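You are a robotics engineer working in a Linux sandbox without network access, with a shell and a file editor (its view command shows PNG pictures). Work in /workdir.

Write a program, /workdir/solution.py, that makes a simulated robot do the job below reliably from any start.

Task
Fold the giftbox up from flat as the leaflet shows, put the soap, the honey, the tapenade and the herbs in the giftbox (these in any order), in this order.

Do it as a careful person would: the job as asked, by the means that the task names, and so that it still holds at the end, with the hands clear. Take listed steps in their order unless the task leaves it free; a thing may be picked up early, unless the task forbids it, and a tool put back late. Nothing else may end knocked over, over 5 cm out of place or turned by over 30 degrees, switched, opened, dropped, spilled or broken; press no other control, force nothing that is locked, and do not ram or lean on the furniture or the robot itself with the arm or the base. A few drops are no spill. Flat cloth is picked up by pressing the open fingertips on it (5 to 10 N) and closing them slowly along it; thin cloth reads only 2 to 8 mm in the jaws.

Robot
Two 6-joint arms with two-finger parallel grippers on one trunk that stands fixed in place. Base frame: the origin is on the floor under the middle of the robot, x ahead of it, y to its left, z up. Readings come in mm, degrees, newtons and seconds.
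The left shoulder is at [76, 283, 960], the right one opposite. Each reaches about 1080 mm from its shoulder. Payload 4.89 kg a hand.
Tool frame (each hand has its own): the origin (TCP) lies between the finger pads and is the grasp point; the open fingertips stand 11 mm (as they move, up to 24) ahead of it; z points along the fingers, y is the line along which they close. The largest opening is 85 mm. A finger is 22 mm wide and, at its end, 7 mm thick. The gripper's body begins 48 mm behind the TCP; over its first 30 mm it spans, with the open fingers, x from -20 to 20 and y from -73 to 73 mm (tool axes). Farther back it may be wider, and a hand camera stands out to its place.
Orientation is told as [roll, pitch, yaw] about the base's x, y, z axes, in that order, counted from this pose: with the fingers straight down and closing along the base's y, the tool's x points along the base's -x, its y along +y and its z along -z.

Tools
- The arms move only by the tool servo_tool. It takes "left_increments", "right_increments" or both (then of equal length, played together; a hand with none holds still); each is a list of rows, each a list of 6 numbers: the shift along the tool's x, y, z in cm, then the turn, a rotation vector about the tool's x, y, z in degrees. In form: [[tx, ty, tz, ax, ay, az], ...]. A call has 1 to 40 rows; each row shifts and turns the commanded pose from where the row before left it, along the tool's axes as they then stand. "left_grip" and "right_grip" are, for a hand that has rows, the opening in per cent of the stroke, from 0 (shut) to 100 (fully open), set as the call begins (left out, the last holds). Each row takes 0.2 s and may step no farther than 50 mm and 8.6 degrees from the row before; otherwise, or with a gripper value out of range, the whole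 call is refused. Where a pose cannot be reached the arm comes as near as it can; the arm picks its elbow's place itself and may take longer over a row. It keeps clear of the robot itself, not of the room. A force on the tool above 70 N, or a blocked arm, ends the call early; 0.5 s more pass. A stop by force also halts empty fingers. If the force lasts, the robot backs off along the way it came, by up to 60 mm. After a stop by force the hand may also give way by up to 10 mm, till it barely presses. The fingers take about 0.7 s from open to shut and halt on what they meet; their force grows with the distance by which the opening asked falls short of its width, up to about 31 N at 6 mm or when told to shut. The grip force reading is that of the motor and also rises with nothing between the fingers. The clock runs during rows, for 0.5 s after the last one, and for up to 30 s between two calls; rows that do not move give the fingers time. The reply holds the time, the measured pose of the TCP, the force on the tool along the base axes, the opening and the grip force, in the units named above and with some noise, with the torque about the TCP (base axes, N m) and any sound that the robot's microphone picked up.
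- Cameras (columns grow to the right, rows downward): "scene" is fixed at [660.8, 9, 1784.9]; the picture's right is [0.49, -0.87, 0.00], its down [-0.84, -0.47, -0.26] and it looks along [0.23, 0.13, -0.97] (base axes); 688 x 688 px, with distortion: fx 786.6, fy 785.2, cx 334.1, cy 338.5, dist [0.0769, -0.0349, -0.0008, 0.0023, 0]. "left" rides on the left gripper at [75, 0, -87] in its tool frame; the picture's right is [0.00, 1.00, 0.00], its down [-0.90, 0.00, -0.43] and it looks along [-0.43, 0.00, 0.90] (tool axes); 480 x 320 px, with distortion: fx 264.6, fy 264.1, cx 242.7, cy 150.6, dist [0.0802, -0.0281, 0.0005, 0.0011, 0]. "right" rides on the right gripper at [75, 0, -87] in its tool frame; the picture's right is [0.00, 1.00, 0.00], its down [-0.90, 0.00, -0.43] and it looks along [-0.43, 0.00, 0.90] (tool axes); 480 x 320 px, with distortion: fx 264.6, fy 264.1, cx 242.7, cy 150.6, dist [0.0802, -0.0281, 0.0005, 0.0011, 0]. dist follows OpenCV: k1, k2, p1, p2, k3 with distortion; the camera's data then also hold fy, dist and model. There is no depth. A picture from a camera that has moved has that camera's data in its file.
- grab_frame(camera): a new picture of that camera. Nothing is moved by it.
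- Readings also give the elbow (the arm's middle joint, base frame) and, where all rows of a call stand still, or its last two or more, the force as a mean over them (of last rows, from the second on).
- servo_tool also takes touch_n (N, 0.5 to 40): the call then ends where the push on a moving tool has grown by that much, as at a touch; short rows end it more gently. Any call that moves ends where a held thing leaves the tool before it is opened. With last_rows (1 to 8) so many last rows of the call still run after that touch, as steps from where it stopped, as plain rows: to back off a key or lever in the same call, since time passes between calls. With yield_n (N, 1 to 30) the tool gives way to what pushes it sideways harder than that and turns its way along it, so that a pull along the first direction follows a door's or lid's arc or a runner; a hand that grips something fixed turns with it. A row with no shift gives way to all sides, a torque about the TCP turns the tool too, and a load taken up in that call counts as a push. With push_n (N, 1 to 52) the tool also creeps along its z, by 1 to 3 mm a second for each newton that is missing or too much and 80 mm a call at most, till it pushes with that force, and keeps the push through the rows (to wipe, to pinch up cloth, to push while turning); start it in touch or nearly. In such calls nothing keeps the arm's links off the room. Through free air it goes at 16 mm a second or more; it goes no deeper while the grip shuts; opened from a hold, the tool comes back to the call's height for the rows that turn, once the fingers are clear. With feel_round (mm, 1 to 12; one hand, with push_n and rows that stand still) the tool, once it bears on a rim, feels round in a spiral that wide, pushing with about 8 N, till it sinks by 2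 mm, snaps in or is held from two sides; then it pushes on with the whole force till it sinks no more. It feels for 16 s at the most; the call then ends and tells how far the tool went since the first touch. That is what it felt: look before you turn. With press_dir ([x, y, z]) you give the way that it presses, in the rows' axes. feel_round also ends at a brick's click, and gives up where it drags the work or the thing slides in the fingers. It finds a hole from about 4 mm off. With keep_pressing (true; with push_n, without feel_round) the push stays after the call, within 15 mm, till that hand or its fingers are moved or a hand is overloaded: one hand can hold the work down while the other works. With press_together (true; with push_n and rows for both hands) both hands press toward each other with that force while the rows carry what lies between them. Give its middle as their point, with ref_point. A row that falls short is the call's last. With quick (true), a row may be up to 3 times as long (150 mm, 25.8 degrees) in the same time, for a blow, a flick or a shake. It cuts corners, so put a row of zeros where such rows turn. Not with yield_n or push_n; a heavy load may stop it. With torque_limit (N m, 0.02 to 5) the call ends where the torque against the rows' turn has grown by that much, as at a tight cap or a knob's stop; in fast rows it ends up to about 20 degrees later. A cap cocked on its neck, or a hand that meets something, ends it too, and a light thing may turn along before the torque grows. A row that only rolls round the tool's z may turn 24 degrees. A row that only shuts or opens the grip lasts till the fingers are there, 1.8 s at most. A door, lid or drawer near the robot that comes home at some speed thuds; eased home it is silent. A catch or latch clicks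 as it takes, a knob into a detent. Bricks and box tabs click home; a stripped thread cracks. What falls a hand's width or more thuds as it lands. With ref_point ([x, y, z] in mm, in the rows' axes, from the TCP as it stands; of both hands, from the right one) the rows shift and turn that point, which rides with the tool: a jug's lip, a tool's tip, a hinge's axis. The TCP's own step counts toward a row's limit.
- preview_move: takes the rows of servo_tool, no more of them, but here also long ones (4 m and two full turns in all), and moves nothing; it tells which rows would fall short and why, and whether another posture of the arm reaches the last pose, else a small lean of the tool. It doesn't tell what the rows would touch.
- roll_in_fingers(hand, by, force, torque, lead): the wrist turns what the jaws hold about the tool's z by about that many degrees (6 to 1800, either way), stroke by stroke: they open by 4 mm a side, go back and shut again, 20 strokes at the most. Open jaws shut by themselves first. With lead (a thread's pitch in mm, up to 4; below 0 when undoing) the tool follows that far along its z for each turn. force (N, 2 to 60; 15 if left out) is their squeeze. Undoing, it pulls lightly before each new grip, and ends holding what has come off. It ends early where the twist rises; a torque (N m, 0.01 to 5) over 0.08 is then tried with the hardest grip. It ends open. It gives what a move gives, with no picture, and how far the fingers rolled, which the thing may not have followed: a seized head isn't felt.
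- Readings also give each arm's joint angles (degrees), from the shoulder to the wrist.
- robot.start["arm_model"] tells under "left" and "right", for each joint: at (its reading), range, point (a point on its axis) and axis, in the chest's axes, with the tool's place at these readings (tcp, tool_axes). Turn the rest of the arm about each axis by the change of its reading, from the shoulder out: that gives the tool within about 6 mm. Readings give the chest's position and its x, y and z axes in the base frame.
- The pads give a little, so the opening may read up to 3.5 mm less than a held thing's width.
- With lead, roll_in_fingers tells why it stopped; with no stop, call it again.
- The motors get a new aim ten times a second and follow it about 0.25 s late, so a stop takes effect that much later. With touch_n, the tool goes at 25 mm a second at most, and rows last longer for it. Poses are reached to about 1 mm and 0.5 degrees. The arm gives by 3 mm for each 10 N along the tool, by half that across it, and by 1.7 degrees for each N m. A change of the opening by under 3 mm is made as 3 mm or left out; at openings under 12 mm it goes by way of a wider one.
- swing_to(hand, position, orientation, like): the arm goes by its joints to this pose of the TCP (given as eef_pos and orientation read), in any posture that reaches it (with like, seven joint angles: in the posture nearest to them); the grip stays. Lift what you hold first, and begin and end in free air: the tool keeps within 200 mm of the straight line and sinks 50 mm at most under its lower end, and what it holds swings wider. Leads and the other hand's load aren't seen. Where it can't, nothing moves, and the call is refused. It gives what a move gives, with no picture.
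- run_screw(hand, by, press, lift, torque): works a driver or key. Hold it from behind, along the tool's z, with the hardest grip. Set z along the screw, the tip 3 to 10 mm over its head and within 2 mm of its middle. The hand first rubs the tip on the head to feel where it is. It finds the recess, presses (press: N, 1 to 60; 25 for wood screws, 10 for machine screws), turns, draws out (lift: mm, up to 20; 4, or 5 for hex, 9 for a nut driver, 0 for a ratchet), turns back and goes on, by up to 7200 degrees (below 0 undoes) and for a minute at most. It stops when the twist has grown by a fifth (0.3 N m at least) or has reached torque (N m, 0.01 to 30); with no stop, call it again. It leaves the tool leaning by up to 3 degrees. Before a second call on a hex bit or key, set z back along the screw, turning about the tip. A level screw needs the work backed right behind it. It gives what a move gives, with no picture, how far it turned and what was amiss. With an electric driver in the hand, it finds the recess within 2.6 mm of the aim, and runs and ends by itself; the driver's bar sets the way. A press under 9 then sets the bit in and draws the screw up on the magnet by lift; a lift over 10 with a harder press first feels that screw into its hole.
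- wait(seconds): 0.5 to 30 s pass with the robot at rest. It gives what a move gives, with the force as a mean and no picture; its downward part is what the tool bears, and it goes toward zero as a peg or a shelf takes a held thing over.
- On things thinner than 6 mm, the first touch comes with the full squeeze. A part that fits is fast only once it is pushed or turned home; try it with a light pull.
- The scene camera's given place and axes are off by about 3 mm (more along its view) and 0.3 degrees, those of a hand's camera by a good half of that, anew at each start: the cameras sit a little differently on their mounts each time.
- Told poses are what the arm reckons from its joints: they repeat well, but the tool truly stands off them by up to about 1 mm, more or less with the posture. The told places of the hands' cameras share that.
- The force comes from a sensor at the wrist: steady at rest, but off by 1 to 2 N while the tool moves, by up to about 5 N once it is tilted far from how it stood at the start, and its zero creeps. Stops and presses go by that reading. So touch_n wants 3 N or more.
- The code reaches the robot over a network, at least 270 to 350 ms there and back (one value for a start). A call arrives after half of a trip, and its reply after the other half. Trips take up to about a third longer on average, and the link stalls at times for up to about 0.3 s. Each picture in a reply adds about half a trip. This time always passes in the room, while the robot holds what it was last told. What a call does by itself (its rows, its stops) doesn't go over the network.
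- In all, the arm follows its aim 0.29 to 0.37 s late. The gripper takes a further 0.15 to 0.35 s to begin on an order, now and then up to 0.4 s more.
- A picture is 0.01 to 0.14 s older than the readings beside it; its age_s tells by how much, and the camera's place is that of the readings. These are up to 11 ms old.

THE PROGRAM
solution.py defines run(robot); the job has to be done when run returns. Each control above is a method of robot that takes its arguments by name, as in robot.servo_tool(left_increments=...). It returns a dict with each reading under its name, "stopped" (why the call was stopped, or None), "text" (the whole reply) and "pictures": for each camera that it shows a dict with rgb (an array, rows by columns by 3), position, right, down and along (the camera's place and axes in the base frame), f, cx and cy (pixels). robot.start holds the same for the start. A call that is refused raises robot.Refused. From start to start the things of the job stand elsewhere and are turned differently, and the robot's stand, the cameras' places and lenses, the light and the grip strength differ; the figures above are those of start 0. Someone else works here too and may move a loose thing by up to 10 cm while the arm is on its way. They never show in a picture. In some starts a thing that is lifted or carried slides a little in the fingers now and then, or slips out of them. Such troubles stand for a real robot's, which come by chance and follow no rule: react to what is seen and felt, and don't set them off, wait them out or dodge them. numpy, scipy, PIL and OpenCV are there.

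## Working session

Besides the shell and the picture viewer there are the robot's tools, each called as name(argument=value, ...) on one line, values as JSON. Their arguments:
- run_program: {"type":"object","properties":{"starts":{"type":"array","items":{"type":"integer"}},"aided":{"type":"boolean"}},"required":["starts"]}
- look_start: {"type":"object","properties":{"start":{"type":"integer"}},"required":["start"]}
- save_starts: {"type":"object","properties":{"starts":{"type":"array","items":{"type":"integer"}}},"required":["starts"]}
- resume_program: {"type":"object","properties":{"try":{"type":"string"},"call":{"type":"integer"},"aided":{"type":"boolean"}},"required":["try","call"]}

Start 0 reads:
t: 0.0
left_eef_pos: [664.7, 353.6, 1078.0]
left_orientation: [0.0, -0.1, -0.1]
left_force: [0.0, 0.0, 0.0]
left_torque: [0.0, 0.0, 0.0]
left_grip_width: 85.3
left_grip_force: 0.2
left_joint angles: [-6.5, 14.2, 0.0, 83.4, 97.7, 90.0, -6.5]
left_elbow: [164.9, 425.0, 1371.9]
right_eef_pos: [535.2, -166.8, 1078.9]
right_orientation: [0.0, 0.0, 0.0]
right_force: [0.0, 0.0, 0.0]
right_torque: [0.0, 0.0, 0.0]
right_grip_width: 85.3
right_grip_force: 0.0
right_joint angles: [13.6, 4.7, 0.0, 94.5, 99.1, 90.0, 13.6]
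right_elbow: [92.1, -405.0, 1384.0]
chest position: [-0.1, 0.2, 959.9]
chest axes: [[1.0, 0.0, 0.0], [0.0, 1.0, 0.0], [0.0, 0.0, 1.0]]
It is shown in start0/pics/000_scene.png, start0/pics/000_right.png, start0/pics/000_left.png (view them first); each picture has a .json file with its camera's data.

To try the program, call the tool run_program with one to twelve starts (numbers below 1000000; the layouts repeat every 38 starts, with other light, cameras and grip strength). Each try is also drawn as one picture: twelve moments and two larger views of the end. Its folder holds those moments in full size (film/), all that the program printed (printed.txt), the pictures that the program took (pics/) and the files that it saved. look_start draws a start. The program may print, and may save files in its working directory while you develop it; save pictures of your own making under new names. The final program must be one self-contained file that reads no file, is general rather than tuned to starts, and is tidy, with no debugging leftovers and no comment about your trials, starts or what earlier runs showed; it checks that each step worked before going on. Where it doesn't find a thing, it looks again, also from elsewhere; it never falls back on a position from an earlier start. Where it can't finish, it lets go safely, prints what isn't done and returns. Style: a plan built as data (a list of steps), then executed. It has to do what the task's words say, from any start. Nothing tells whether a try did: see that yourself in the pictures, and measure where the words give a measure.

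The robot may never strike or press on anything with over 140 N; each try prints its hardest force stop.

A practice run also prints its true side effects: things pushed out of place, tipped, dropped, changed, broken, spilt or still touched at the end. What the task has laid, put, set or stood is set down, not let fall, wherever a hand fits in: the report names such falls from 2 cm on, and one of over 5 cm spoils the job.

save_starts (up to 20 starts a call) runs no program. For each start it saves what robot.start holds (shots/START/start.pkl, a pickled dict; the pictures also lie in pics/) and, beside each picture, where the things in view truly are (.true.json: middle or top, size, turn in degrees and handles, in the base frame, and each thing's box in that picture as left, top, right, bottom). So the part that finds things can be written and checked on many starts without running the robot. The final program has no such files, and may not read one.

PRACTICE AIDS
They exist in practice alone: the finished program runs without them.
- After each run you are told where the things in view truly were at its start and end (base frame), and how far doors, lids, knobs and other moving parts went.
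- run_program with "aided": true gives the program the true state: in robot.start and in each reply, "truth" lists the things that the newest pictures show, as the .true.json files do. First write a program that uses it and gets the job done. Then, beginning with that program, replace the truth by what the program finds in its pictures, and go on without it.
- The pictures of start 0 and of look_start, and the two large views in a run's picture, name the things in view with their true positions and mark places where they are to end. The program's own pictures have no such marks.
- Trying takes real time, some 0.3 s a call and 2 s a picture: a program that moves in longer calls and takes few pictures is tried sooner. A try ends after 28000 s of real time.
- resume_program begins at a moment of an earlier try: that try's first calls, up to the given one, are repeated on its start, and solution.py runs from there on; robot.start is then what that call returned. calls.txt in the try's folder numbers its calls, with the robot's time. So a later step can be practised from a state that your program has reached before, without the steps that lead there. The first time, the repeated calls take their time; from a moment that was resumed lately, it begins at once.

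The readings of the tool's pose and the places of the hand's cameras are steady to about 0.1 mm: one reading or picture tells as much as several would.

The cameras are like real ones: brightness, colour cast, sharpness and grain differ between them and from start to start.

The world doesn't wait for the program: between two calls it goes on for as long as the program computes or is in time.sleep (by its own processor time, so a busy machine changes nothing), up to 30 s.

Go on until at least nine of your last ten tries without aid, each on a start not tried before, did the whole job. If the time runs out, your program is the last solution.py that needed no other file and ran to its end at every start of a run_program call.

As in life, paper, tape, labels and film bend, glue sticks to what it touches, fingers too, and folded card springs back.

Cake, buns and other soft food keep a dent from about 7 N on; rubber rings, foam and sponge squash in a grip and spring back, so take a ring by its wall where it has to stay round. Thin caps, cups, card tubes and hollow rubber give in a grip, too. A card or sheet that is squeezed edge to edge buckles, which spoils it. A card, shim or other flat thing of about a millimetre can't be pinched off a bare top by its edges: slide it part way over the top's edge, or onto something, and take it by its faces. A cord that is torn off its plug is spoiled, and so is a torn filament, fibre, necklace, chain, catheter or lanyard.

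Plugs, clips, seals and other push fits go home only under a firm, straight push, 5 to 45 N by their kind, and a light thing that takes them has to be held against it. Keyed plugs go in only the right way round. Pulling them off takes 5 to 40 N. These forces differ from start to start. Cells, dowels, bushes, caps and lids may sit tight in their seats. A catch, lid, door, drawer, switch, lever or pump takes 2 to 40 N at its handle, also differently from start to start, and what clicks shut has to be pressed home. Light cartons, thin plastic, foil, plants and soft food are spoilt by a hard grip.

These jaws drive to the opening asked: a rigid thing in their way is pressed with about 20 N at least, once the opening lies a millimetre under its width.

```bash
cd /workdir; ls -laR . | head -50; cat start0/pics/*.json; nproc; free -g
```

```text
.:
total 16
drwxr-xr-x  4 agent agent 4096 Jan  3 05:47 .
drwxr-xr-x 22 root  root  4096 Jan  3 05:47 ..
drwxr-xr-x  2 agent agent 4096 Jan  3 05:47 pics
drwxr-xr-x  3 agent agent 4096 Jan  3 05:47 start0

./pics:
total 8
drwxr-xr-x 2 agent agent 4096 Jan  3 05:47 .
drwxr-xr-x 4 agent agent 4096 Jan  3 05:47 ..

./start0:
total 12
drwxr-xr-x 3 agent agent 4096 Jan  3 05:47 .
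drwxr-xr-x 4 agent agent 4096 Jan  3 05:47 ..
drwxr-xr-x 2 agent agent 4096 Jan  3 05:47 pics

./start0/pics:
total 1180
drwxr-xr-x 2 agent agent   4096 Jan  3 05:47 .
drwxr-xr-x 3 agent agent   4096 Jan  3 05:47 ..
-rw-r--r-- 1 agent agent    272 Jan  1  1970 000_left.json
-rw-r--r-- 1 agent agent 237582 Jan  1  1970 000_left.png
-rw-r--r-- 1 agent agent    271 Jan  1  1970 000_right.json
-rw-r--r-- 1 agent agent 247458 Jan  1  1970 000_right.png
-rw-r--r-- 1 agent agent    273 Jan  1  1970 000_scene.json
-rw-r--r-- 1 agent agent 695534 Jan  1  1970 000_scene.png
{"position": [589.4, 354.5, 1165.6], "right": [0.001, 1.0, -0.0009], "down": [0.9016, -0.0005, 0.4327], "along": [0.4327, -0.0012, -0.9016], "f": 264.6, "cx": 242.7, "cy": 150.6, "fy": 264.1, "dist": [0.0802, -0.0281, 0.0005, 0.0011, 0], "model": "radial", "age_s": 0.022}{"position": [460.7, -167.0, 1166.8], "right": [-0.0, 1.0, -0.0007], "down": [0.9026, 0.0003, 0.4305], "along": [0.4305, -0.0007, -0.9026], "f": 264.6, "cx": 242.7, "cy": 150.6, "fy": 264.1, "dist": [0.0802, -0.0281, 0.0005, 0.0011, 0], "model": "radial", "age_s": 0.027}{"position": [660.8, 9.0, 1784.9], "right": [0.4886, -0.8725, 0.0], "down": [-0.8424, -0.4717, -0.2604], "along": [0.2272, 0.1272, -0.9655], "f": 786.6, "cx": 334.1, "cy": 338.5, "fy": 785.2, "dist": [0.0769, -0.0349, -0.0008, 0.0023, 0], "model": "radial", "age_s": 0.088}2
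               total        used        free      shared  buff/cache   available
Mem:               3           0           3           0           0           3
Swap:              0           0           0
```

View /workdir/start0/pics/000_scene.png

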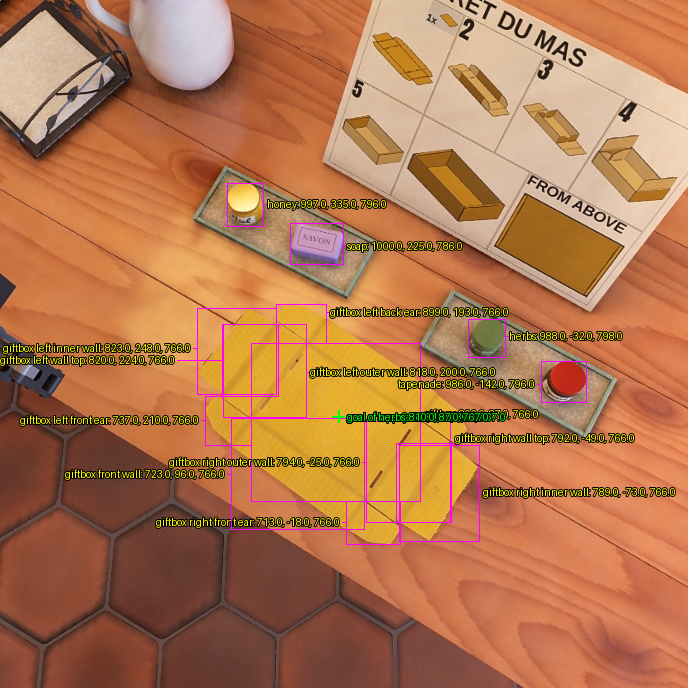

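View /workdir/start0/pics/000_right.png

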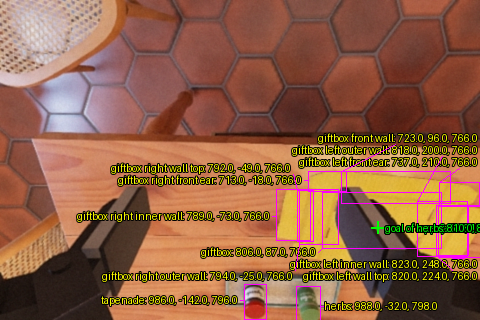

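View /workdir/start0/pics/000_left.png

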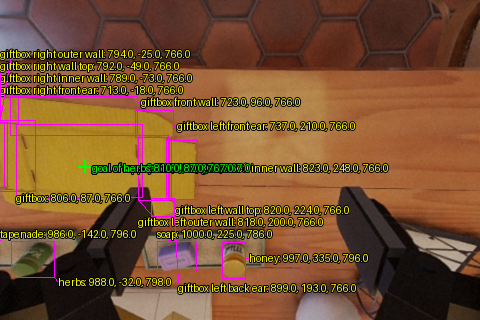

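save_starts(starts=[0,1,2,3,4,5,6,7,8,9,10,11,12,13,14,15,16,17,18,19])

```text
shots/0: start.pkl, pics/000_scene.true.json, pics/000_right.true.json, pics/000_left.true.json
shots/1: start.pkl, pics/000_scene.true.json, pics/000_right.true.json, pics/000_left.true.json
shots/2: start.pkl, pics/000_scene.true.json, pics/000_right.true.json, pics/000_left.true.json
shots/3: start.pkl, pics/000_scene.true.json, pics/000_right.true.json, pics/000_left.true.json
shots/4: start.pkl, pics/000_scene.true.json, pics/000_right.true.json, pics/000_left.true.json
shots/5: start.pkl, pics/000_scene.true.json, pics/000_right.true.json, pics/000_left.true.json
shots/6: start.pkl, pics/000_scene.true.json, pics/000_right.true.json, pics/000_left.true.json
shots/7: start.pkl, pics/000_scene.true.json, pics/000_right.true.json, pics/000_left.true.json
shots/8: start.pkl, pics/000_scene.true.json, pics/000_right.true.json, pics/000_left.true.json
shots/9: start.pkl, pics/000_scene.true.json, pics/000_right.true.json, pics/000_left.true.json
shots/10: start.pkl, pics/000_scene.true.json, pics/000_right.true.json, pics/000_left.true.json
shots/11: start.pkl, pics/000_scene.true.json, pics/000_right.true.json, pics/000_left.true.json
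shots/12: start.pkl, pics/000_scene.true.json, pics/000_right.true.json, pics/000_left.true.json
shots/13: start.pkl, pics/000_scene.true.json, pics/000_right.true.json, pics/000_left.true.json
shots/14: start.pkl, pics/000_scene.true.json, pics/000_right.true.json, pics/000_left.true.json
shots/15: start.pkl, pics/000_scene.true.json, pics/000_right.true.json, pics/000_left.true.json
shots/16: start.pkl, pics/000_scene.true.json, pics/000_right.true.json, pics/000_left.true.json
shots/17: start.pkl, pics/000_scene.true.json, pics/000_right.true.json, pics/000_left.true.json
shots/18: start.pkl, pics/000_scene.true.json, pics/000_right.true.json, pics/000_left.true.json
shots/19: start.pkl, pics/000_scene.true.json, pics/000_right.true.json, pics/000_left.true.json
```

save_starts(starts=[20,21,22,23,24,25,26,27,28,29,30,31,32,33,34,35,36,37,38,39])

```text
shots/20: start.pkl, pics/000_scene.true.json, pics/000_right.true.json, pics/000_left.true.json
shots/21: start.pkl, pics/000_scene.true.json, pics/000_right.true.json, pics/000_left.true.json
shots/22: start.pkl, pics/000_scene.true.json, pics/000_right.true.json, pics/000_left.true.json
shots/23: start.pkl, pics/000_scene.true.json, pics/000_right.true.json, pics/000_left.true.json
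shots/24: start.pkl, pics/000_scene.true.json, pics/000_right.true.json, pics/000_left.true.json
shots/25: start.pkl, pics/000_scene.true.json, pics/000_right.true.json, pics/000_left.true.json
shots/26: start.pkl, pics/000_scene.true.json, pics/000_right.true.json, pics/000_left.true.json
shots/27: start.pkl, pics/000_scene.true.json, pics/000_right.true.json, pics/000_left.true.json
shots/28: start.pkl, pics/000_scene.true.json, pics/000_right.true.json, pics/000_left.true.json
shots/29: start.pkl, pics/000_scene.true.json, pics/000_right.true.json, pics/000_left.true.json
shots/30: start.pkl, pics/000_scene.true.json, pics/000_right.true.json, pics/000_left.true.json
shots/31: start.pkl, pics/000_scene.true.json, pics/000_right.true.json, pics/000_left.true.json
shots/32: start.pkl, pics/000_scene.true.json, pics/000_right.true.json, pics/000_left.true.json
shots/33: start.pkl, pics/000_scene.true.json, pics/000_right.true.json, pics/000_left.true.json
shots/34: start.pkl, pics/000_scene.true.json, pics/000_right.true.json, pics/000_left.true.json
shots/35: start.pkl, pics/000_scene.true.json, pics/000_right.true.json, pics/000_left.true.json
shots/36: start.pkl, pics/000_scene.true.json, pics/000_right.true.json, pics/000_left.true.json
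shots/37: start.pkl, pics/000_scene.true.json, pics/000_right.true.json, pics/000_left.true.json
shots/38: start.pkl, pics/000_scene.true.json, pics/000_right.true.json, pics/000_left.true.json
shots/39: start.pkl, pics/000_scene.true.json, pics/000_right.true.json, pics/000_left.true.json
```

```bash
cd /workdir; ls shots/0 shots/0/pics; python3 -m json.tool --compact shots/0/pics/000_scene.true.json; python3 -c "
import pickle
d=pickle.load(open('shots/0/start.pkl','rb'))
for k,v in d.items():
    if k!='pictures': print(k,v)
for k,v in d['pictures'].items(): print(k,{a:b for a,b in v.items() if a!='rgb'})
"; python3 -V; pip list 2>/dev/null
```

```text
shots/0:
pics
start.pkl

shots/0/pics:
000_left.json
000_left.png
000_left.true.json
000_right.json
000_right.png
000_right.true.json
000_scene.json
000_scene.png
000_scene.true.json
{"time_s":0.0,"things":[{"name":"giftbox","centre":[806.0,87.0,766.0],"size":[181.0,122.0,2.0],"yaw":-96.0,"tilt":0,"foot_top_z":[765.0,767.0],"box":[251,343,420,501]},{"name":"soap","centre":[1000.0,225.0,786.0],"size":[65.0,40.0,26.0],"yaw":-74.0,"tilt":0,"foot_top_z":[773.0,799.0],"box":[290,223,343,264]},{"name":"giftbox inside","top":[810.0,87.0,767.0],"size":[142.0,96.0],"yaw":-96.0},{"name":"honey","centre":[997.0,335.0,796.0],"size":[44.0,44.0,46.0],"yaw":-89.0,"tilt":0,"foot_top_z":[773.0,819.0],"box":[227,183,263,226]},{"name":"tapenade","centre":[986.0,-142.0,796.0],"size":[44.0,44.0,46.0],"yaw":-91.0,"tilt":0,"foot_top_z":[773.0,819.0],"box":[541,361,586,402]},{"name":"herbs","centre":[988.0,-32.0,798.0],"size":[39.0,39.0,50.0],"yaw":-91.0,"tilt":0,"foot_top_z":[773.0,823.0],"box":[468,319,505,357]},{"name":"giftbox left front ear","centre":[737.0,210.0,766.0],"handles":[[743.0,232.0,766.0]],"moves":"turns","axis":[0.99,-0.11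,0.0],"pivot":[732.0,184.0,766.0],"now":0.0,"shut_open":[90.0,0.0],"box":[205,396,251,445]},{"name":"giftbox left inner wall","centre":[823.0,248.0,766.0],"handles":[[824.0,261.0,766.0]],"moves":"turns","axis":[0.99,-0.11,0.0],"pivot":[821.0,226.0,766.0],"now":0.0,"shut_open":[90.0,0.0],"box":[197,308,276,394]},{"name":"giftbox left wall top","centre":[820.0,224.0,766.0],"moves":"turns","axis":[0.99,-0.11,0.0],"pivot":[820.0,221.0,766.0],"now":0.0,"shut_open":[90.0,0.0],"box":[222,324,278,396]},{"name":"giftbox left outer wall","centre":[818.0,200.0,766.0],"moves":"turns","axis":[0.99,-0.11,0.0],"pivot":[816.0,178.0,766.0],"now":0.0,"shut_open":[90.0,0.0],"box":[223,324,306,417]},{"name":"giftbox right front ear","centre":[713.0,-18.0,766.0],"handles":[[714.0,-41.0,766.0]],"moves":"turns","axis":[-0.99,0.11,0.0],"pivot":[714.0,8.0,766.0],"now":0.0,"shut_open":[90.0,0.0],"box":[346,501,400,544]},{"name":"giftbox front wall","centre":[723.0,96.0,766.0],"moves":"turns","axis":[0.11,0.99,0.0],"pivot":[745.0,94.0,766.0],"now":0.0,"shut_open":[90.0,0.0],"box":[231,418,364,529]},{"name":"giftbox right inner wall","centre":[789.0,-73.0,766.0],"handles":[[788.0,-87.0,766.0]],"moves":"turns","axis":[-0.99,0.11,0.0],"pivot":[791.0,-51.0,766.0],"now":0.0,"shut_open":[90.0,0.0],"box":[399,445,479,541]},{"name":"giftbox right wall top","centre":[792.0,-49.0,766.0],"moves":"turns","axis":[-0.99,0.11,0.0],"pivot":[792.0,-47.0,766.0],"now":0.0,"shut_open":[90.0,0.0],"box":[396,443,451,522]},{"name":"giftbox left back ear","centre":[899.0,193.0,766.0],"handles":[[898.0,216.0,766.0]],"moves":"turns","axis":[0.99,-0.11,0.0],"pivot":[898.0,166.0,766.0],"now":0.0,"shut_open":[90.0,0.0],"box":[276,304,326,343]},{"name":"giftbox right outer wall","centre":[794.0,-25.0,766.0],"moves":"turns","axis":[-0.99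,0.11,0.0],"pivot":[796.0,-3.0,766.0],"now":0.0,"shut_open":[90.0,0.0],"box":[366,421,450,522]}]}
stopped None
text t: 0.0
left_eef_pos: [664.7, 353.6, 1078.0]
left_orientation: [0.0, -0.1, -0.1]
left_force: [0.0, 0.0, 0.0]
left_torque: [0.0, 0.0, 0.0]
left_grip_width: 85.3
left_grip_force: 0.2
left_joint angles: [-6.5, 14.2, 0.0, 83.4, 97.7, 90.0, -6.5]
left_elbow: [164.9, 425.0, 1371.9]
right_eef_pos: [535.2, -166.8, 1078.9]
right_orientation: [0.0, 0.0, 0.0]
right_force: [0.0, 0.0, 0.0]
right_torque: [0.0, 0.0, 0.0]
right_grip_width: 85.3
right_grip_force: 0.0
right_joint angles: [13.6, 4.7, 0.0, 94.5, 99.1, 90.0, 13.6]
right_elbow: [92.1, -405.0, 1384.0]
chest position: [-0.1, 0.2, 959.9]
chest axes: [[1.0, 0.0, 0.0], [0.0, 1.0, 0.0], [0.0, 0.0, 1.0]]
t 0.0
left_eef_pos [664.7, 353.6, 1078.0]
left_orientation [0.0, -0.1, -0.1]
left_force [0.0, 0.0, 0.0]
left_torque [0.0, 0.0, 0.0]
left_grip_width 85.3
left_grip_force 0.2
left_joint angles [-6.5, 14.2, 0.0, 83.4, 97.7, 90.0, -6.5]
left_elbow [164.9, 425.0, 1371.9]
right_eef_pos [535.2, -166.8, 1078.9]
right_orientation [0.0, 0.0, 0.0]
right_force [0.0, 0.0, 0.0]
right_torque [0.0, 0.0, 0.0]
right_grip_width 85.3
right_grip_force 0.0
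right_joint angles [13.6, 4.7, 0.0, 94.5, 99.1, 90.0, 13.6]
right_elbow [92.1, -405.0, 1384.0]
chest position [-0.1, 0.2, 959.9]
chest axes [[1.0, 0.0, 0.0], [0.0, 1.0, 0.0], [0.0, 0.0, 1.0]]
arm_model {'left': {'at': [-6.47, 14.24, 0.0, 83.38, 97.71, 89.99, -6.53], 'range': [[-170.0, 170.0], [-95.0, 112.0], [0.0, 0.0], [2.0, 164.0], [-66.0, 273.0], [-170.0, 170.0], [-175.0, 175.0]], 'point': [[60.0, 420.0, 0.0], [75.6, 282.9, 0.0], [75.6, 282.9, 0.0], [164.7, 424.8, 411.9], [550.7, 468.6, 359.9], [565.1, 342.4, 359.9], [664.6, 353.7, 260.1]], 'axis': [[0.0, 0.0, -1.0], [-0.1127, 0.9936, 0.0], [0.0, 0.0, 0.0], [-0.1127, 0.9936, 0.0], [0.1127, -0.9936, 0.0], [0.9936, 0.1127, 0.0016], [-0.0016, 0.0001, 1.0]], 'slides': [False, False, False, False, False, False, False], 'tcp': [664.8, 353.7, 118.1], 'tool_axes': [[-1.0, 0.001, -0.0016], [0.001, 1.0, -0.0001], [0.0016, -0.0001, -1.0]]}, 'right': {'at': [13.63, 4.66, 0.0, 94.48, 99.11, 89.97, 13.63], 'range': [[-170.0, 170.0], [-95.0, 112.0], [0.0, 0.0], [2.0, 164.0], [-66.0, 273.0], [-170.0, 170.0], [-175.0, 175.0]], 'point': [[60.0, -420.0, 0.0], [27.5, -285.9, 0.0], [27.5, -285.9, 0.0], [91.9, -405.1, 423.6], [468.0, -313.8, 361.3], [438.1, -190.4, 361.3], [535.2, -166.8, 261.2]], 'axis': [[0.0, 0.0, 1.0], [-0.2357, 0.9718, 0.0], [0.0, 0.0, 0.0], [-0.2357, 0.9718, 0.0], [0.2357, -0.9718, 0.0], [-0.9718, -0.2357, 0.0006], [-0.0008, 0.0004, -1.0]], 'slides': [False, False, False, False, False, False, False], 'tcp': [535.1, -166.8, 119.2], 'tool_axes': [[-1.0, 0.0, 0.0008], [0.0, 1.0, 0.0004], [-0.0008, 0.0004, -1.0]]}}
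scene {'position': array([ 660.8,    9. , 1784.9]), 'right': array([ 0.4886, -0.8725,  0.    ]), 'down': array([-0.8424, -0.4717, -0.2604]), 'along': array([ 0.2272,  0.1272, -0.9655]), 'f': 786.6, 'cx': 334.1, 'cy': 338.5, 'fy': 785.2, 'dist': array([ 0.0769, -0.0349, -0.0008,  0.0023,  0.    ]), 'model': 'radial', 'age_s': 0.088}
right {'position': array([ 460.7, -167. , 1166.8]), 'right': array([-0.e+00,  1.e+00, -7.e-04]), 'down': array([9.026e-01, 3.000e-04, 4.305e-01]), 'along': array([ 4.305e-01, -7.000e-04, -9.026e-01]), 'f': 264.6, 'cx': 242.7, 'cy': 150.6, 'fy': 264.1, 'dist': array([ 0.0802, -0.0281,  0.0005,  0.0011,  0.    ]), 'model': 'radial', 'age_s': 0.027}
left {'position': array([ 589.4,  354.5, 1165.6]), 'right': array([ 1.e-03,  1.e+00, -9.e-04]), 'down': array([ 9.016e-01, -5.000e-04,  4.327e-01]), 'along': array([ 0.4327, -0.0012, -0.9016]), 'f': 264.6, 'cx': 242.7, 'cy': 150.6, 'fy': 264.1, 'dist': array([ 0.0802, -0.0281,  0.0005,  0.0011,  0.    ]), 'model': 'radial', 'age_s': 0.022}
Python 3.13.15
```

View /workdir/shots/0/pics/000_scene.png

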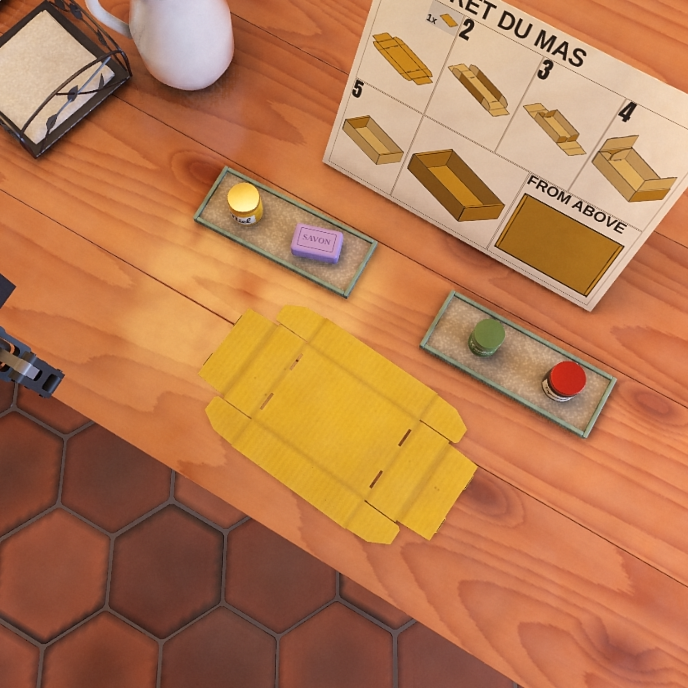

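```bash
cd /workdir; mkdir -p my; cat > my/m1.py <<'E'
import cv2,numpy as np,json,pickle
for g in range(4):
    ims=[]
    for s in range(g*12,g*12+12):
        if s<40:
            im=cv2.resize(cv2.imread(f'shots/{s}/pics/000_scene.png'),(460,460),interpolation=cv2.INTER_AREA)
            cv2.putText(im,str(s),(5,30),0,1,(255,255,255),2)
        else: im=np.zeros((460,460,3),np.uint8)
        ims.append(im)
    cv2.imwrite(f'my/mont{g}.jpg',np.vstack([np.hstack(ims[i*4:i*4+4]) for i in range(3)]))
im=cv2.imread('shots/0/pics/000_scene.png')
cv2.imwrite('my/leaf.png',cv2.resize(im[0:320,320:688],None,fx=4,fy=4,interpolation=cv2.INTER_CUBIC))
for s in range(40):
    T={}
    for c in ('scene','left','right'):
        for t in json.load(open(f'shots/{s}/pics/000_{c}.true.json'))['things']: T[t['name']]=t
    d=pickle.load(open(f'shots/{s}/start.pkl','rb'))
    g=T['giftbox']
    try:
        h=np.linalg.norm(np.array(T['giftbox left wall top']['pivot'])-T['giftbox left outer wall']['pivot'])
    except: h=0
    print(s,g['centre'],g['size'],g['yaw'],round(h,1),T.get('giftbox inside',{}).get('size'),[(n,[int(x) for x in T[n]['centre']],[int(x) for x in T[n]['size']],int(T[n]['yaw'])) for n in T if not n.startswith('giftbox')])
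E
python3 my/m1.py
```

```text
0 [806.0, 87.0, 766.0] [181.0, 122.0, 2.0] -96.0 43.2 [142.0, 96.0] [('soap', [1000, 225, 786], [65, 40, 26], -74), ('honey', [997, 335, 796], [44, 44, 46], -89), ('tapenade', [986, -142, 796], [44, 44, 46], -91), ('herbs', [988, -32, 798], [39, 39, 50], -91)]
1 [786.0, 229.0, 766.0] [181.0, 122.0, 2.0] 122.0 0 [142.0, 96.0] [('soap', [993, 262, 786], [65, 40, 26], -77), ('honey', [996, 372, 796], [44, 44, 46], -92), ('tapenade', [986, -92, 796], [44, 44, 46], -91), ('herbs', [988, 18, 798], [39, 39, 50], -91)]
2 [730.0, 195.0, 766.0] [181.0, 122.0, 2.0] -118.0 43.4 [142.0, 96.0] [('soap', [948, 257, 786], [65, 40, 26], -71), ('honey', [940, 367, 796], [44, 44, 46], -86), ('tapenade', [936, -92, 796], [44, 44, 46], -91), ('herbs', [938, 18, 798], [39, 39, 50], -91)]
3 [812.0, 113.0, 766.0] [181.0, 122.0, 2.0] -90.0 0 [142.0, 96.0] [('soap', [995, 256, 786], [65, 40, 26], -75), ('honey', [996, 366, 796], [44, 44, 46], -90), ('tapenade', [986, -92, 796], [44, 44, 46], -91), ('herbs', [988, 18, 798], [39, 39, 50], -91)]
4 [783.0, 53.0, 766.0] [181.0, 122.0, 2.0] -81.0 43.6 [142.0, 96.0] [('soap', [993, 158, 786], [65, 40, 26], -76), ('honey', [995, 268, 796], [44, 44, 46], -91), ('tapenade', [982, -191, 796], [44, 44, 46], -97), ('herbs', [995, -82, 798], [39, 39, 50], -97)]
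5 [722.0, 27.0, 766.0] [181.0, 122.0, 2.0] 103.0 43.9 [142.0, 96.0] [('soap', [892, 220, 786], [65, 40, 26], -83), ('honey', [907, 329, 796], [44, 44, 46], -98), ('tapenade', [934, -143, 796], [44, 44, 46], -94), ('herbs', [942, -33, 798], [39, 39, 50], -94)]
6 [817.0, 31.0, 766.0] [181.0, 122.0, 2.0] -80.0 43.6 [142.0, 96.0] [('soap', [999, 174, 786], [65, 40, 26], -73), ('honey', [995, 284, 796], [44, 44, 46], -88), ('tapenade', [986, -192, 796], [44, 44, 46], -91), ('herbs', [988, -82, 798], [39, 39, 50], -91)]
7 [787.0, 31.0, 766.0] [181.0, 122.0, 2.0] 79.0 43.9 [142.0, 96.0] [('soap', [993, 208, 786], [65, 40, 26], -76), ('honey', [995, 318, 796], [44, 44, 46], -91), ('tapenade', [972, -140, 796], [44, 44, 46], -87), ('herbs', [967, -30, 798], [39, 39, 50], -87)]
8 [778.0, 27.0, 766.0] [181.0, 122.0, 2.0] 113.0 43.5 [142.0, 96.0] [('soap', [993, 158, 786], [65, 40, 26], -76), ('honey', [995, 268, 796], [44, 44, 46], -91), ('tapenade', [946, -188, 796], [44, 44, 46], -102), ('herbs', [969, -80, 798], [39, 39, 50], -102)]
9 [794.0, 12.0, 766.0] [181.0, 122.0, 2.0] -121.0 43.9 [142.0, 96.0] [('soap', [989, 161, 786], [65, 40, 26], -72), ('honey', [984, 271, 796], [44, 44, 46], -87), ('tapenade', [991, -190, 796], [44, 44, 46], -87), ('herbs', [985, -81, 798], [39, 39, 50], -87)]
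10 [819.0, 107.0, 766.0] [181.0, 122.0, 2.0] -105.0 44.4 [142.0, 96.0] [('soap', [996, 164, 786], [65, 40, 26], -74), ('honey', [995, 274, 796], [44, 44, 46], -89), ('tapenade', [986, -192, 796], [44, 44, 46], -91), ('herbs', [988, -82, 798], [39, 39, 50], -91)]
11 [697.0, 65.0, 766.0] [181.0, 122.0, 2.0] -105.0 43.7 [142.0, 96.0] [('soap', [921, 167, 786], [65, 40, 26], -74), ('honey', [919, 277, 796], [44, 44, 46], -89), ('tapenade', [918, -192, 796], [44, 44, 46], -97), ('herbs', [932, -83, 798], [39, 39, 50], -97), ('gift tray', [925, -133, 771], [240, 90, 13], -97)]
12 [780.0, 24.0, 766.0] [181.0, 122.0, 2.0] -113.0 43.5 [142.0, 96.0] [('soap', [993, 158, 786], [65, 40, 26], -76), ('honey', [995, 268, 796], [44, 44, 46], -91), ('tapenade', [979, -192, 796], [44, 44, 46], -98), ('herbs', [994, -83, 798], [39, 39, 50], -98)]
13 [778.0, 1.0, 766.0] [181.0, 122.0, 2.0] -74.0 43.7 [142.0, 96.0] [('soap', [995, 160, 786], [65, 40, 26], -76), ('honey', [997, 270, 796], [44, 44, 46], -91), ('tapenade', [1031, -247, 796], [44, 44, 46], -4), ('herbs', [921, -238, 798], [39, 39, 50], -4)]
14 [796.0, 95.0, 766.0] [181.0, 122.0, 2.0] -98.0 43.4 [142.0, 96.0] [('soap', [993, 158, 786], [65, 40, 26], -76), ('honey', [995, 268, 796], [44, 44, 46], -91), ('tapenade', [986, -192, 796], [44, 44, 46], -91), ('herbs', [988, -82, 798], [39, 39, 50], -91)]
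15 [706.0, 57.0, 766.0] [181.0, 122.0, 2.0] 68.0 44.0 [142.0, 96.0] [('soap', [938, 168, 786], [65, 40, 26], -74), ('honey', [937, 278, 796], [44, 44, 46], -89), ('tapenade', [936, -192, 796], [44, 44, 46], -91), ('herbs', [938, -82, 798], [39, 39, 50], -91)]
16 [761.0, 229.0, 766.0] [181.0, 122.0, 2.0] 97.0 44.3 [142.0, 96.0] [('soap', [984, 270, 786], [65, 40, 26], -75), ('honey', [984, 380, 796], [44, 44, 46], -90), ('tapenade', [986, -92, 796], [44, 44, 46], -91), ('herbs', [988, 18, 798], [39, 39, 50], -91)]
17 [777.0, 144.0, 766.0] [181.0, 122.0, 2.0] 94.0 44.1 [142.0, 96.0] [('soap', [976, 262, 786], [65, 40, 26], -81), ('honey', [987, 371, 796], [44, 44, 46], -96), ('tapenade', [986, -92, 796], [44, 44, 46], -91), ('herbs', [988, 18, 798], [39, 39, 50], -91)]
18 [759.0, 13.0, 766.0] [181.0, 122.0, 2.0] 81.0 43.6 [142.0, 96.0] [('soap', [903, 224, 786], [65, 40, 26], -75), ('honey', [903, 334, 796], [44, 44, 46], -90), ('tapenade', [936, -142, 796], [44, 44, 46], -91), ('herbs', [938, -32, 798], [39, 39, 50], -91)]
19 [731.0, 15.0, 766.0] [181.0, 122.0, 2.0] -98.0 43.4 [142.0, 96.0] [('soap', [915, 248, 786], [65, 40, 26], 103), ('honey', [911, 138, 796], [44, 44, 46], 88), ('tapenade', [936, -142, 796], [44, 44, 46], -91), ('herbs', [938, -32, 798], [39, 39, 50], -91)]
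20 [796.0, 147.0, 766.0] [181.0, 122.0, 2.0] 74.0 43.7 [142.0, 96.0] [('soap', [993, 208, 786], [65, 40, 26], -76), ('honey', [995, 318, 796], [44, 44, 46], -91), ('tapenade', [961, -81, 796], [44, 44, 46], -106), ('herbs', [991, 25, 798], [39, 39, 50], -106)]
21 [756.0, 144.0, 766.0] [181.0, 122.0, 2.0] -104.0 43.4 [142.0, 96.0] [('soap', [937, 261, 786], [65, 40, 26], -73), ('honey', [934, 371, 796], [44, 44, 46], -88), ('tapenade', [936, -92, 796], [44, 44, 46], -91), ('herbs', [938, 18, 798], [39, 39, 50], -91)]
22 [743.0, 169.0, 766.0] [181.0, 122.0, 2.0] -83.0 43.4 [142.0, 96.0] [('soap', [928, 208, 786], [65, 40, 26], -70), ('honey', [919, 318, 796], [44, 44, 46], -85), ('tapenade', [903, -149, 796], [44, 44, 46], -90), ('herbs', [902, -39, 798], [39, 39, 50], -90)]
23 [714.0, 5.0, 766.0] [181.0, 122.0, 2.0] -110.0 43.7 [142.0, 96.0] [('soap', [941, 160, 786], [65, 40, 26], -72), ('honey', [934, 270, 796], [44, 44, 46], -87), ('tapenade', [936, -192, 796], [44, 44, 46], -91), ('herbs', [938, -82, 798], [39, 39, 50], -91), ('gift tray', [938, 210, 771], [240, 90, 13], -87)]
24 [752.0, 115.0, 766.0] [181.0, 122.0, 2.0] 104.0 0 [142.0, 96.0] [('soap', [935, 192, 786], [65, 40, 26], 110), ('honey', [944, 82, 796], [44, 44, 46], 95), ('tapenade', [927, -192, 796], [44, 44, 46], -85), ('herbs', [917, -82, 798], [39, 39, 50], -85), ('gift tray', [922, -132, 771], [240, 90, 13], -85)]
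25 [794.0, 63.0, 766.0] [181.0, 122.0, 2.0] -74.0 43.4 [142.0, 96.0] [('soap', [988, 169, 786], [65, 40, 26], -63), ('honey', [965, 277, 796], [44, 44, 46], -78), ('tapenade', [979, -192, 796], [44, 44, 46], -86), ('herbs', [972, -82, 798], [39, 39, 50], -86)]
26 [773.0, 34.0, 766.0] [181.0, 122.0, 2.0] 59.0 44.4 [142.0, 96.0] [('soap', [993, 158, 786], [65, 40, 26], -76), ('honey', [995, 268, 796], [44, 44, 46], -91), ('tapenade', [986, -192, 796], [44, 44, 46], -91), ('herbs', [988, -82, 798], [39, 39, 50], -91)]
27 [761.0, 79.0, 766.0] [181.0, 122.0, 2.0] 95.0 44.2 [142.0, 96.0] [('soap', [931, 169, 786], [65, 40, 26], -68), ('honey', [917, 278, 796], [44, 44, 46], -83), ('tapenade', [936, -192, 796], [44, 44, 46], -91), ('herbs', [938, -82, 798], [39, 39, 50], -91)]
28 [813.0, 90.0, 766.0] [181.0, 122.0, 2.0] -107.0 44.3 [142.0, 96.0] [('soap', [990, 146, 786], [65, 40, 26], -76), ('honey', [992, 256, 796], [44, 44, 46], -91), ('tapenade', [986, -192, 796], [44, 44, 46], -91), ('herbs', [988, -82, 798], [39, 39, 50], -91)]
29 [804.0, 48.0, 766.0] [181.0, 122.0, 2.0] 103.0 0 [142.0, 96.0] [('soap', [992, 170, 786], [65, 40, 26], -78), ('honey', [997, 280, 796], [44, 44, 46], -93), ('tapenade', [986, -192, 796], [44, 44, 46], -91), ('herbs', [988, -82, 798], [39, 39, 50], -91)]
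30 [774.0, -14.0, 766.0] [181.0, 122.0, 2.0] -101.0 43.7 [142.0, 96.0] [('soap', [943, 158, 786], [65, 40, 26], -76), ('honey', [945, 268, 796], [44, 44, 46], -91), ('tapenade', [936, -192, 796], [44, 44, 46], -91), ('herbs', [938, -82, 798], [39, 39, 50], -91)]
31 [813.0, -43.0, 766.0] [181.0, 122.0, 2.0] 84.0 44.2 [142.0, 96.0] [('soap', [996, 160, 786], [65, 40, 26], -69), ('honey', [984, 269, 796], [44, 44, 46], -84), ('tapenade', [986, -192, 796], [44, 44, 46], -91), ('herbs', [988, -82, 798], [39, 39, 50], -91), ('gift tray', [987, -132, 771], [240, 90, 13], -91)]
32 [720.0, 76.0, 766.0] [181.0, 122.0, 2.0] -95.0 43.2 [142.0, 96.0] [('soap', [949, 207, 786], [65, 40, 26], -73), ('honey', [945, 317, 796], [44, 44, 46], -88), ('tapenade', [950, -173, 796], [44, 44, 46], -81), ('herbs', [933, -64, 798], [39, 39, 50], -81)]
33 [816.0, 176.0, 766.0] [181.0, 122.0, 2.0] -83.0 43.4 [142.0, 96.0] [('soap', [993, 208, 786], [65, 40, 26], -71), ('honey', [986, 318, 796], [44, 44, 46], -86), ('tapenade', [907, -197, 796], [44, 44, 46], 174), ('herbs', [1017, -208, 798], [39, 39, 50], 174)]
34 [753.0, 46.0, 766.0] [181.0, 122.0, 2.0] -109.0 44.3 [142.0, 96.0] [('soap', [945, 157, 786], [65, 40, 26], -77), ('honey', [949, 267, 796], [44, 44, 46], -92), ('tapenade', [951, -189, 796], [44, 44, 46], -101), ('herbs', [972, -81, 798], [39, 39, 50], -101)]
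35 [780.0, 220.0, 766.0] [181.0, 122.0, 2.0] -101.0 43.7 [142.0, 96.0] [('soap', [960, 258, 786], [65, 40, 26], -66), ('honey', [943, 366, 796], [44, 44, 46], -81), ('tapenade', [979, -92, 796], [44, 44, 46], -92), ('herbs', [983, 18, 798], [39, 39, 50], -92)]
36 [755.0, -12.0, 766.0] [181.0, 122.0, 2.0] -90.0 44.0 [142.0, 96.0] [('soap', [943, 158, 786], [65, 40, 26], -76), ('honey', [945, 268, 796], [44, 44, 46], -91), ('tapenade', [936, -192, 796], [44, 44, 46], -91), ('herbs', [938, -82, 798], [39, 39, 50], -91)]
37 [775.0, 44.0, 766.0] [181.0, 122.0, 2.0] -101.0 43.9 [142.0, 96.0] [('soap', [993, 162, 786], [65, 40, 26], -79), ('honey', [1001, 271, 796], [44, 44, 46], -94), ('tapenade', [971, -192, 796], [44, 44, 46], -97), ('herbs', [984, -83, 798], [39, 39, 50], -97)]
38 [806.0, 87.0, 766.0] [181.0, 122.0, 2.0] -96.0 44.2 [142.0, 96.0] [('soap', [1000, 224, 786], [65, 40, 26], -74), ('honey', [998, 334, 796], [44, 44, 46], -89), ('tapenade', [986, -142, 796], [44, 44, 46], -91), ('herbs', [988, -32, 798], [39, 39, 50], -91)]
39 [786.0, 229.0, 766.0] [181.0, 122.0, 2.0] 122.0 0 [142.0, 96.0] [('soap', [993, 262, 786], [65, 40, 26], -77), ('honey', [996, 372, 796], [44, 44, 46], -92), ('tapenade', [986, -92, 796], [44, 44, 46], -91), ('herbs', [988, 18, 798], [39, 39, 50], -91)]
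```

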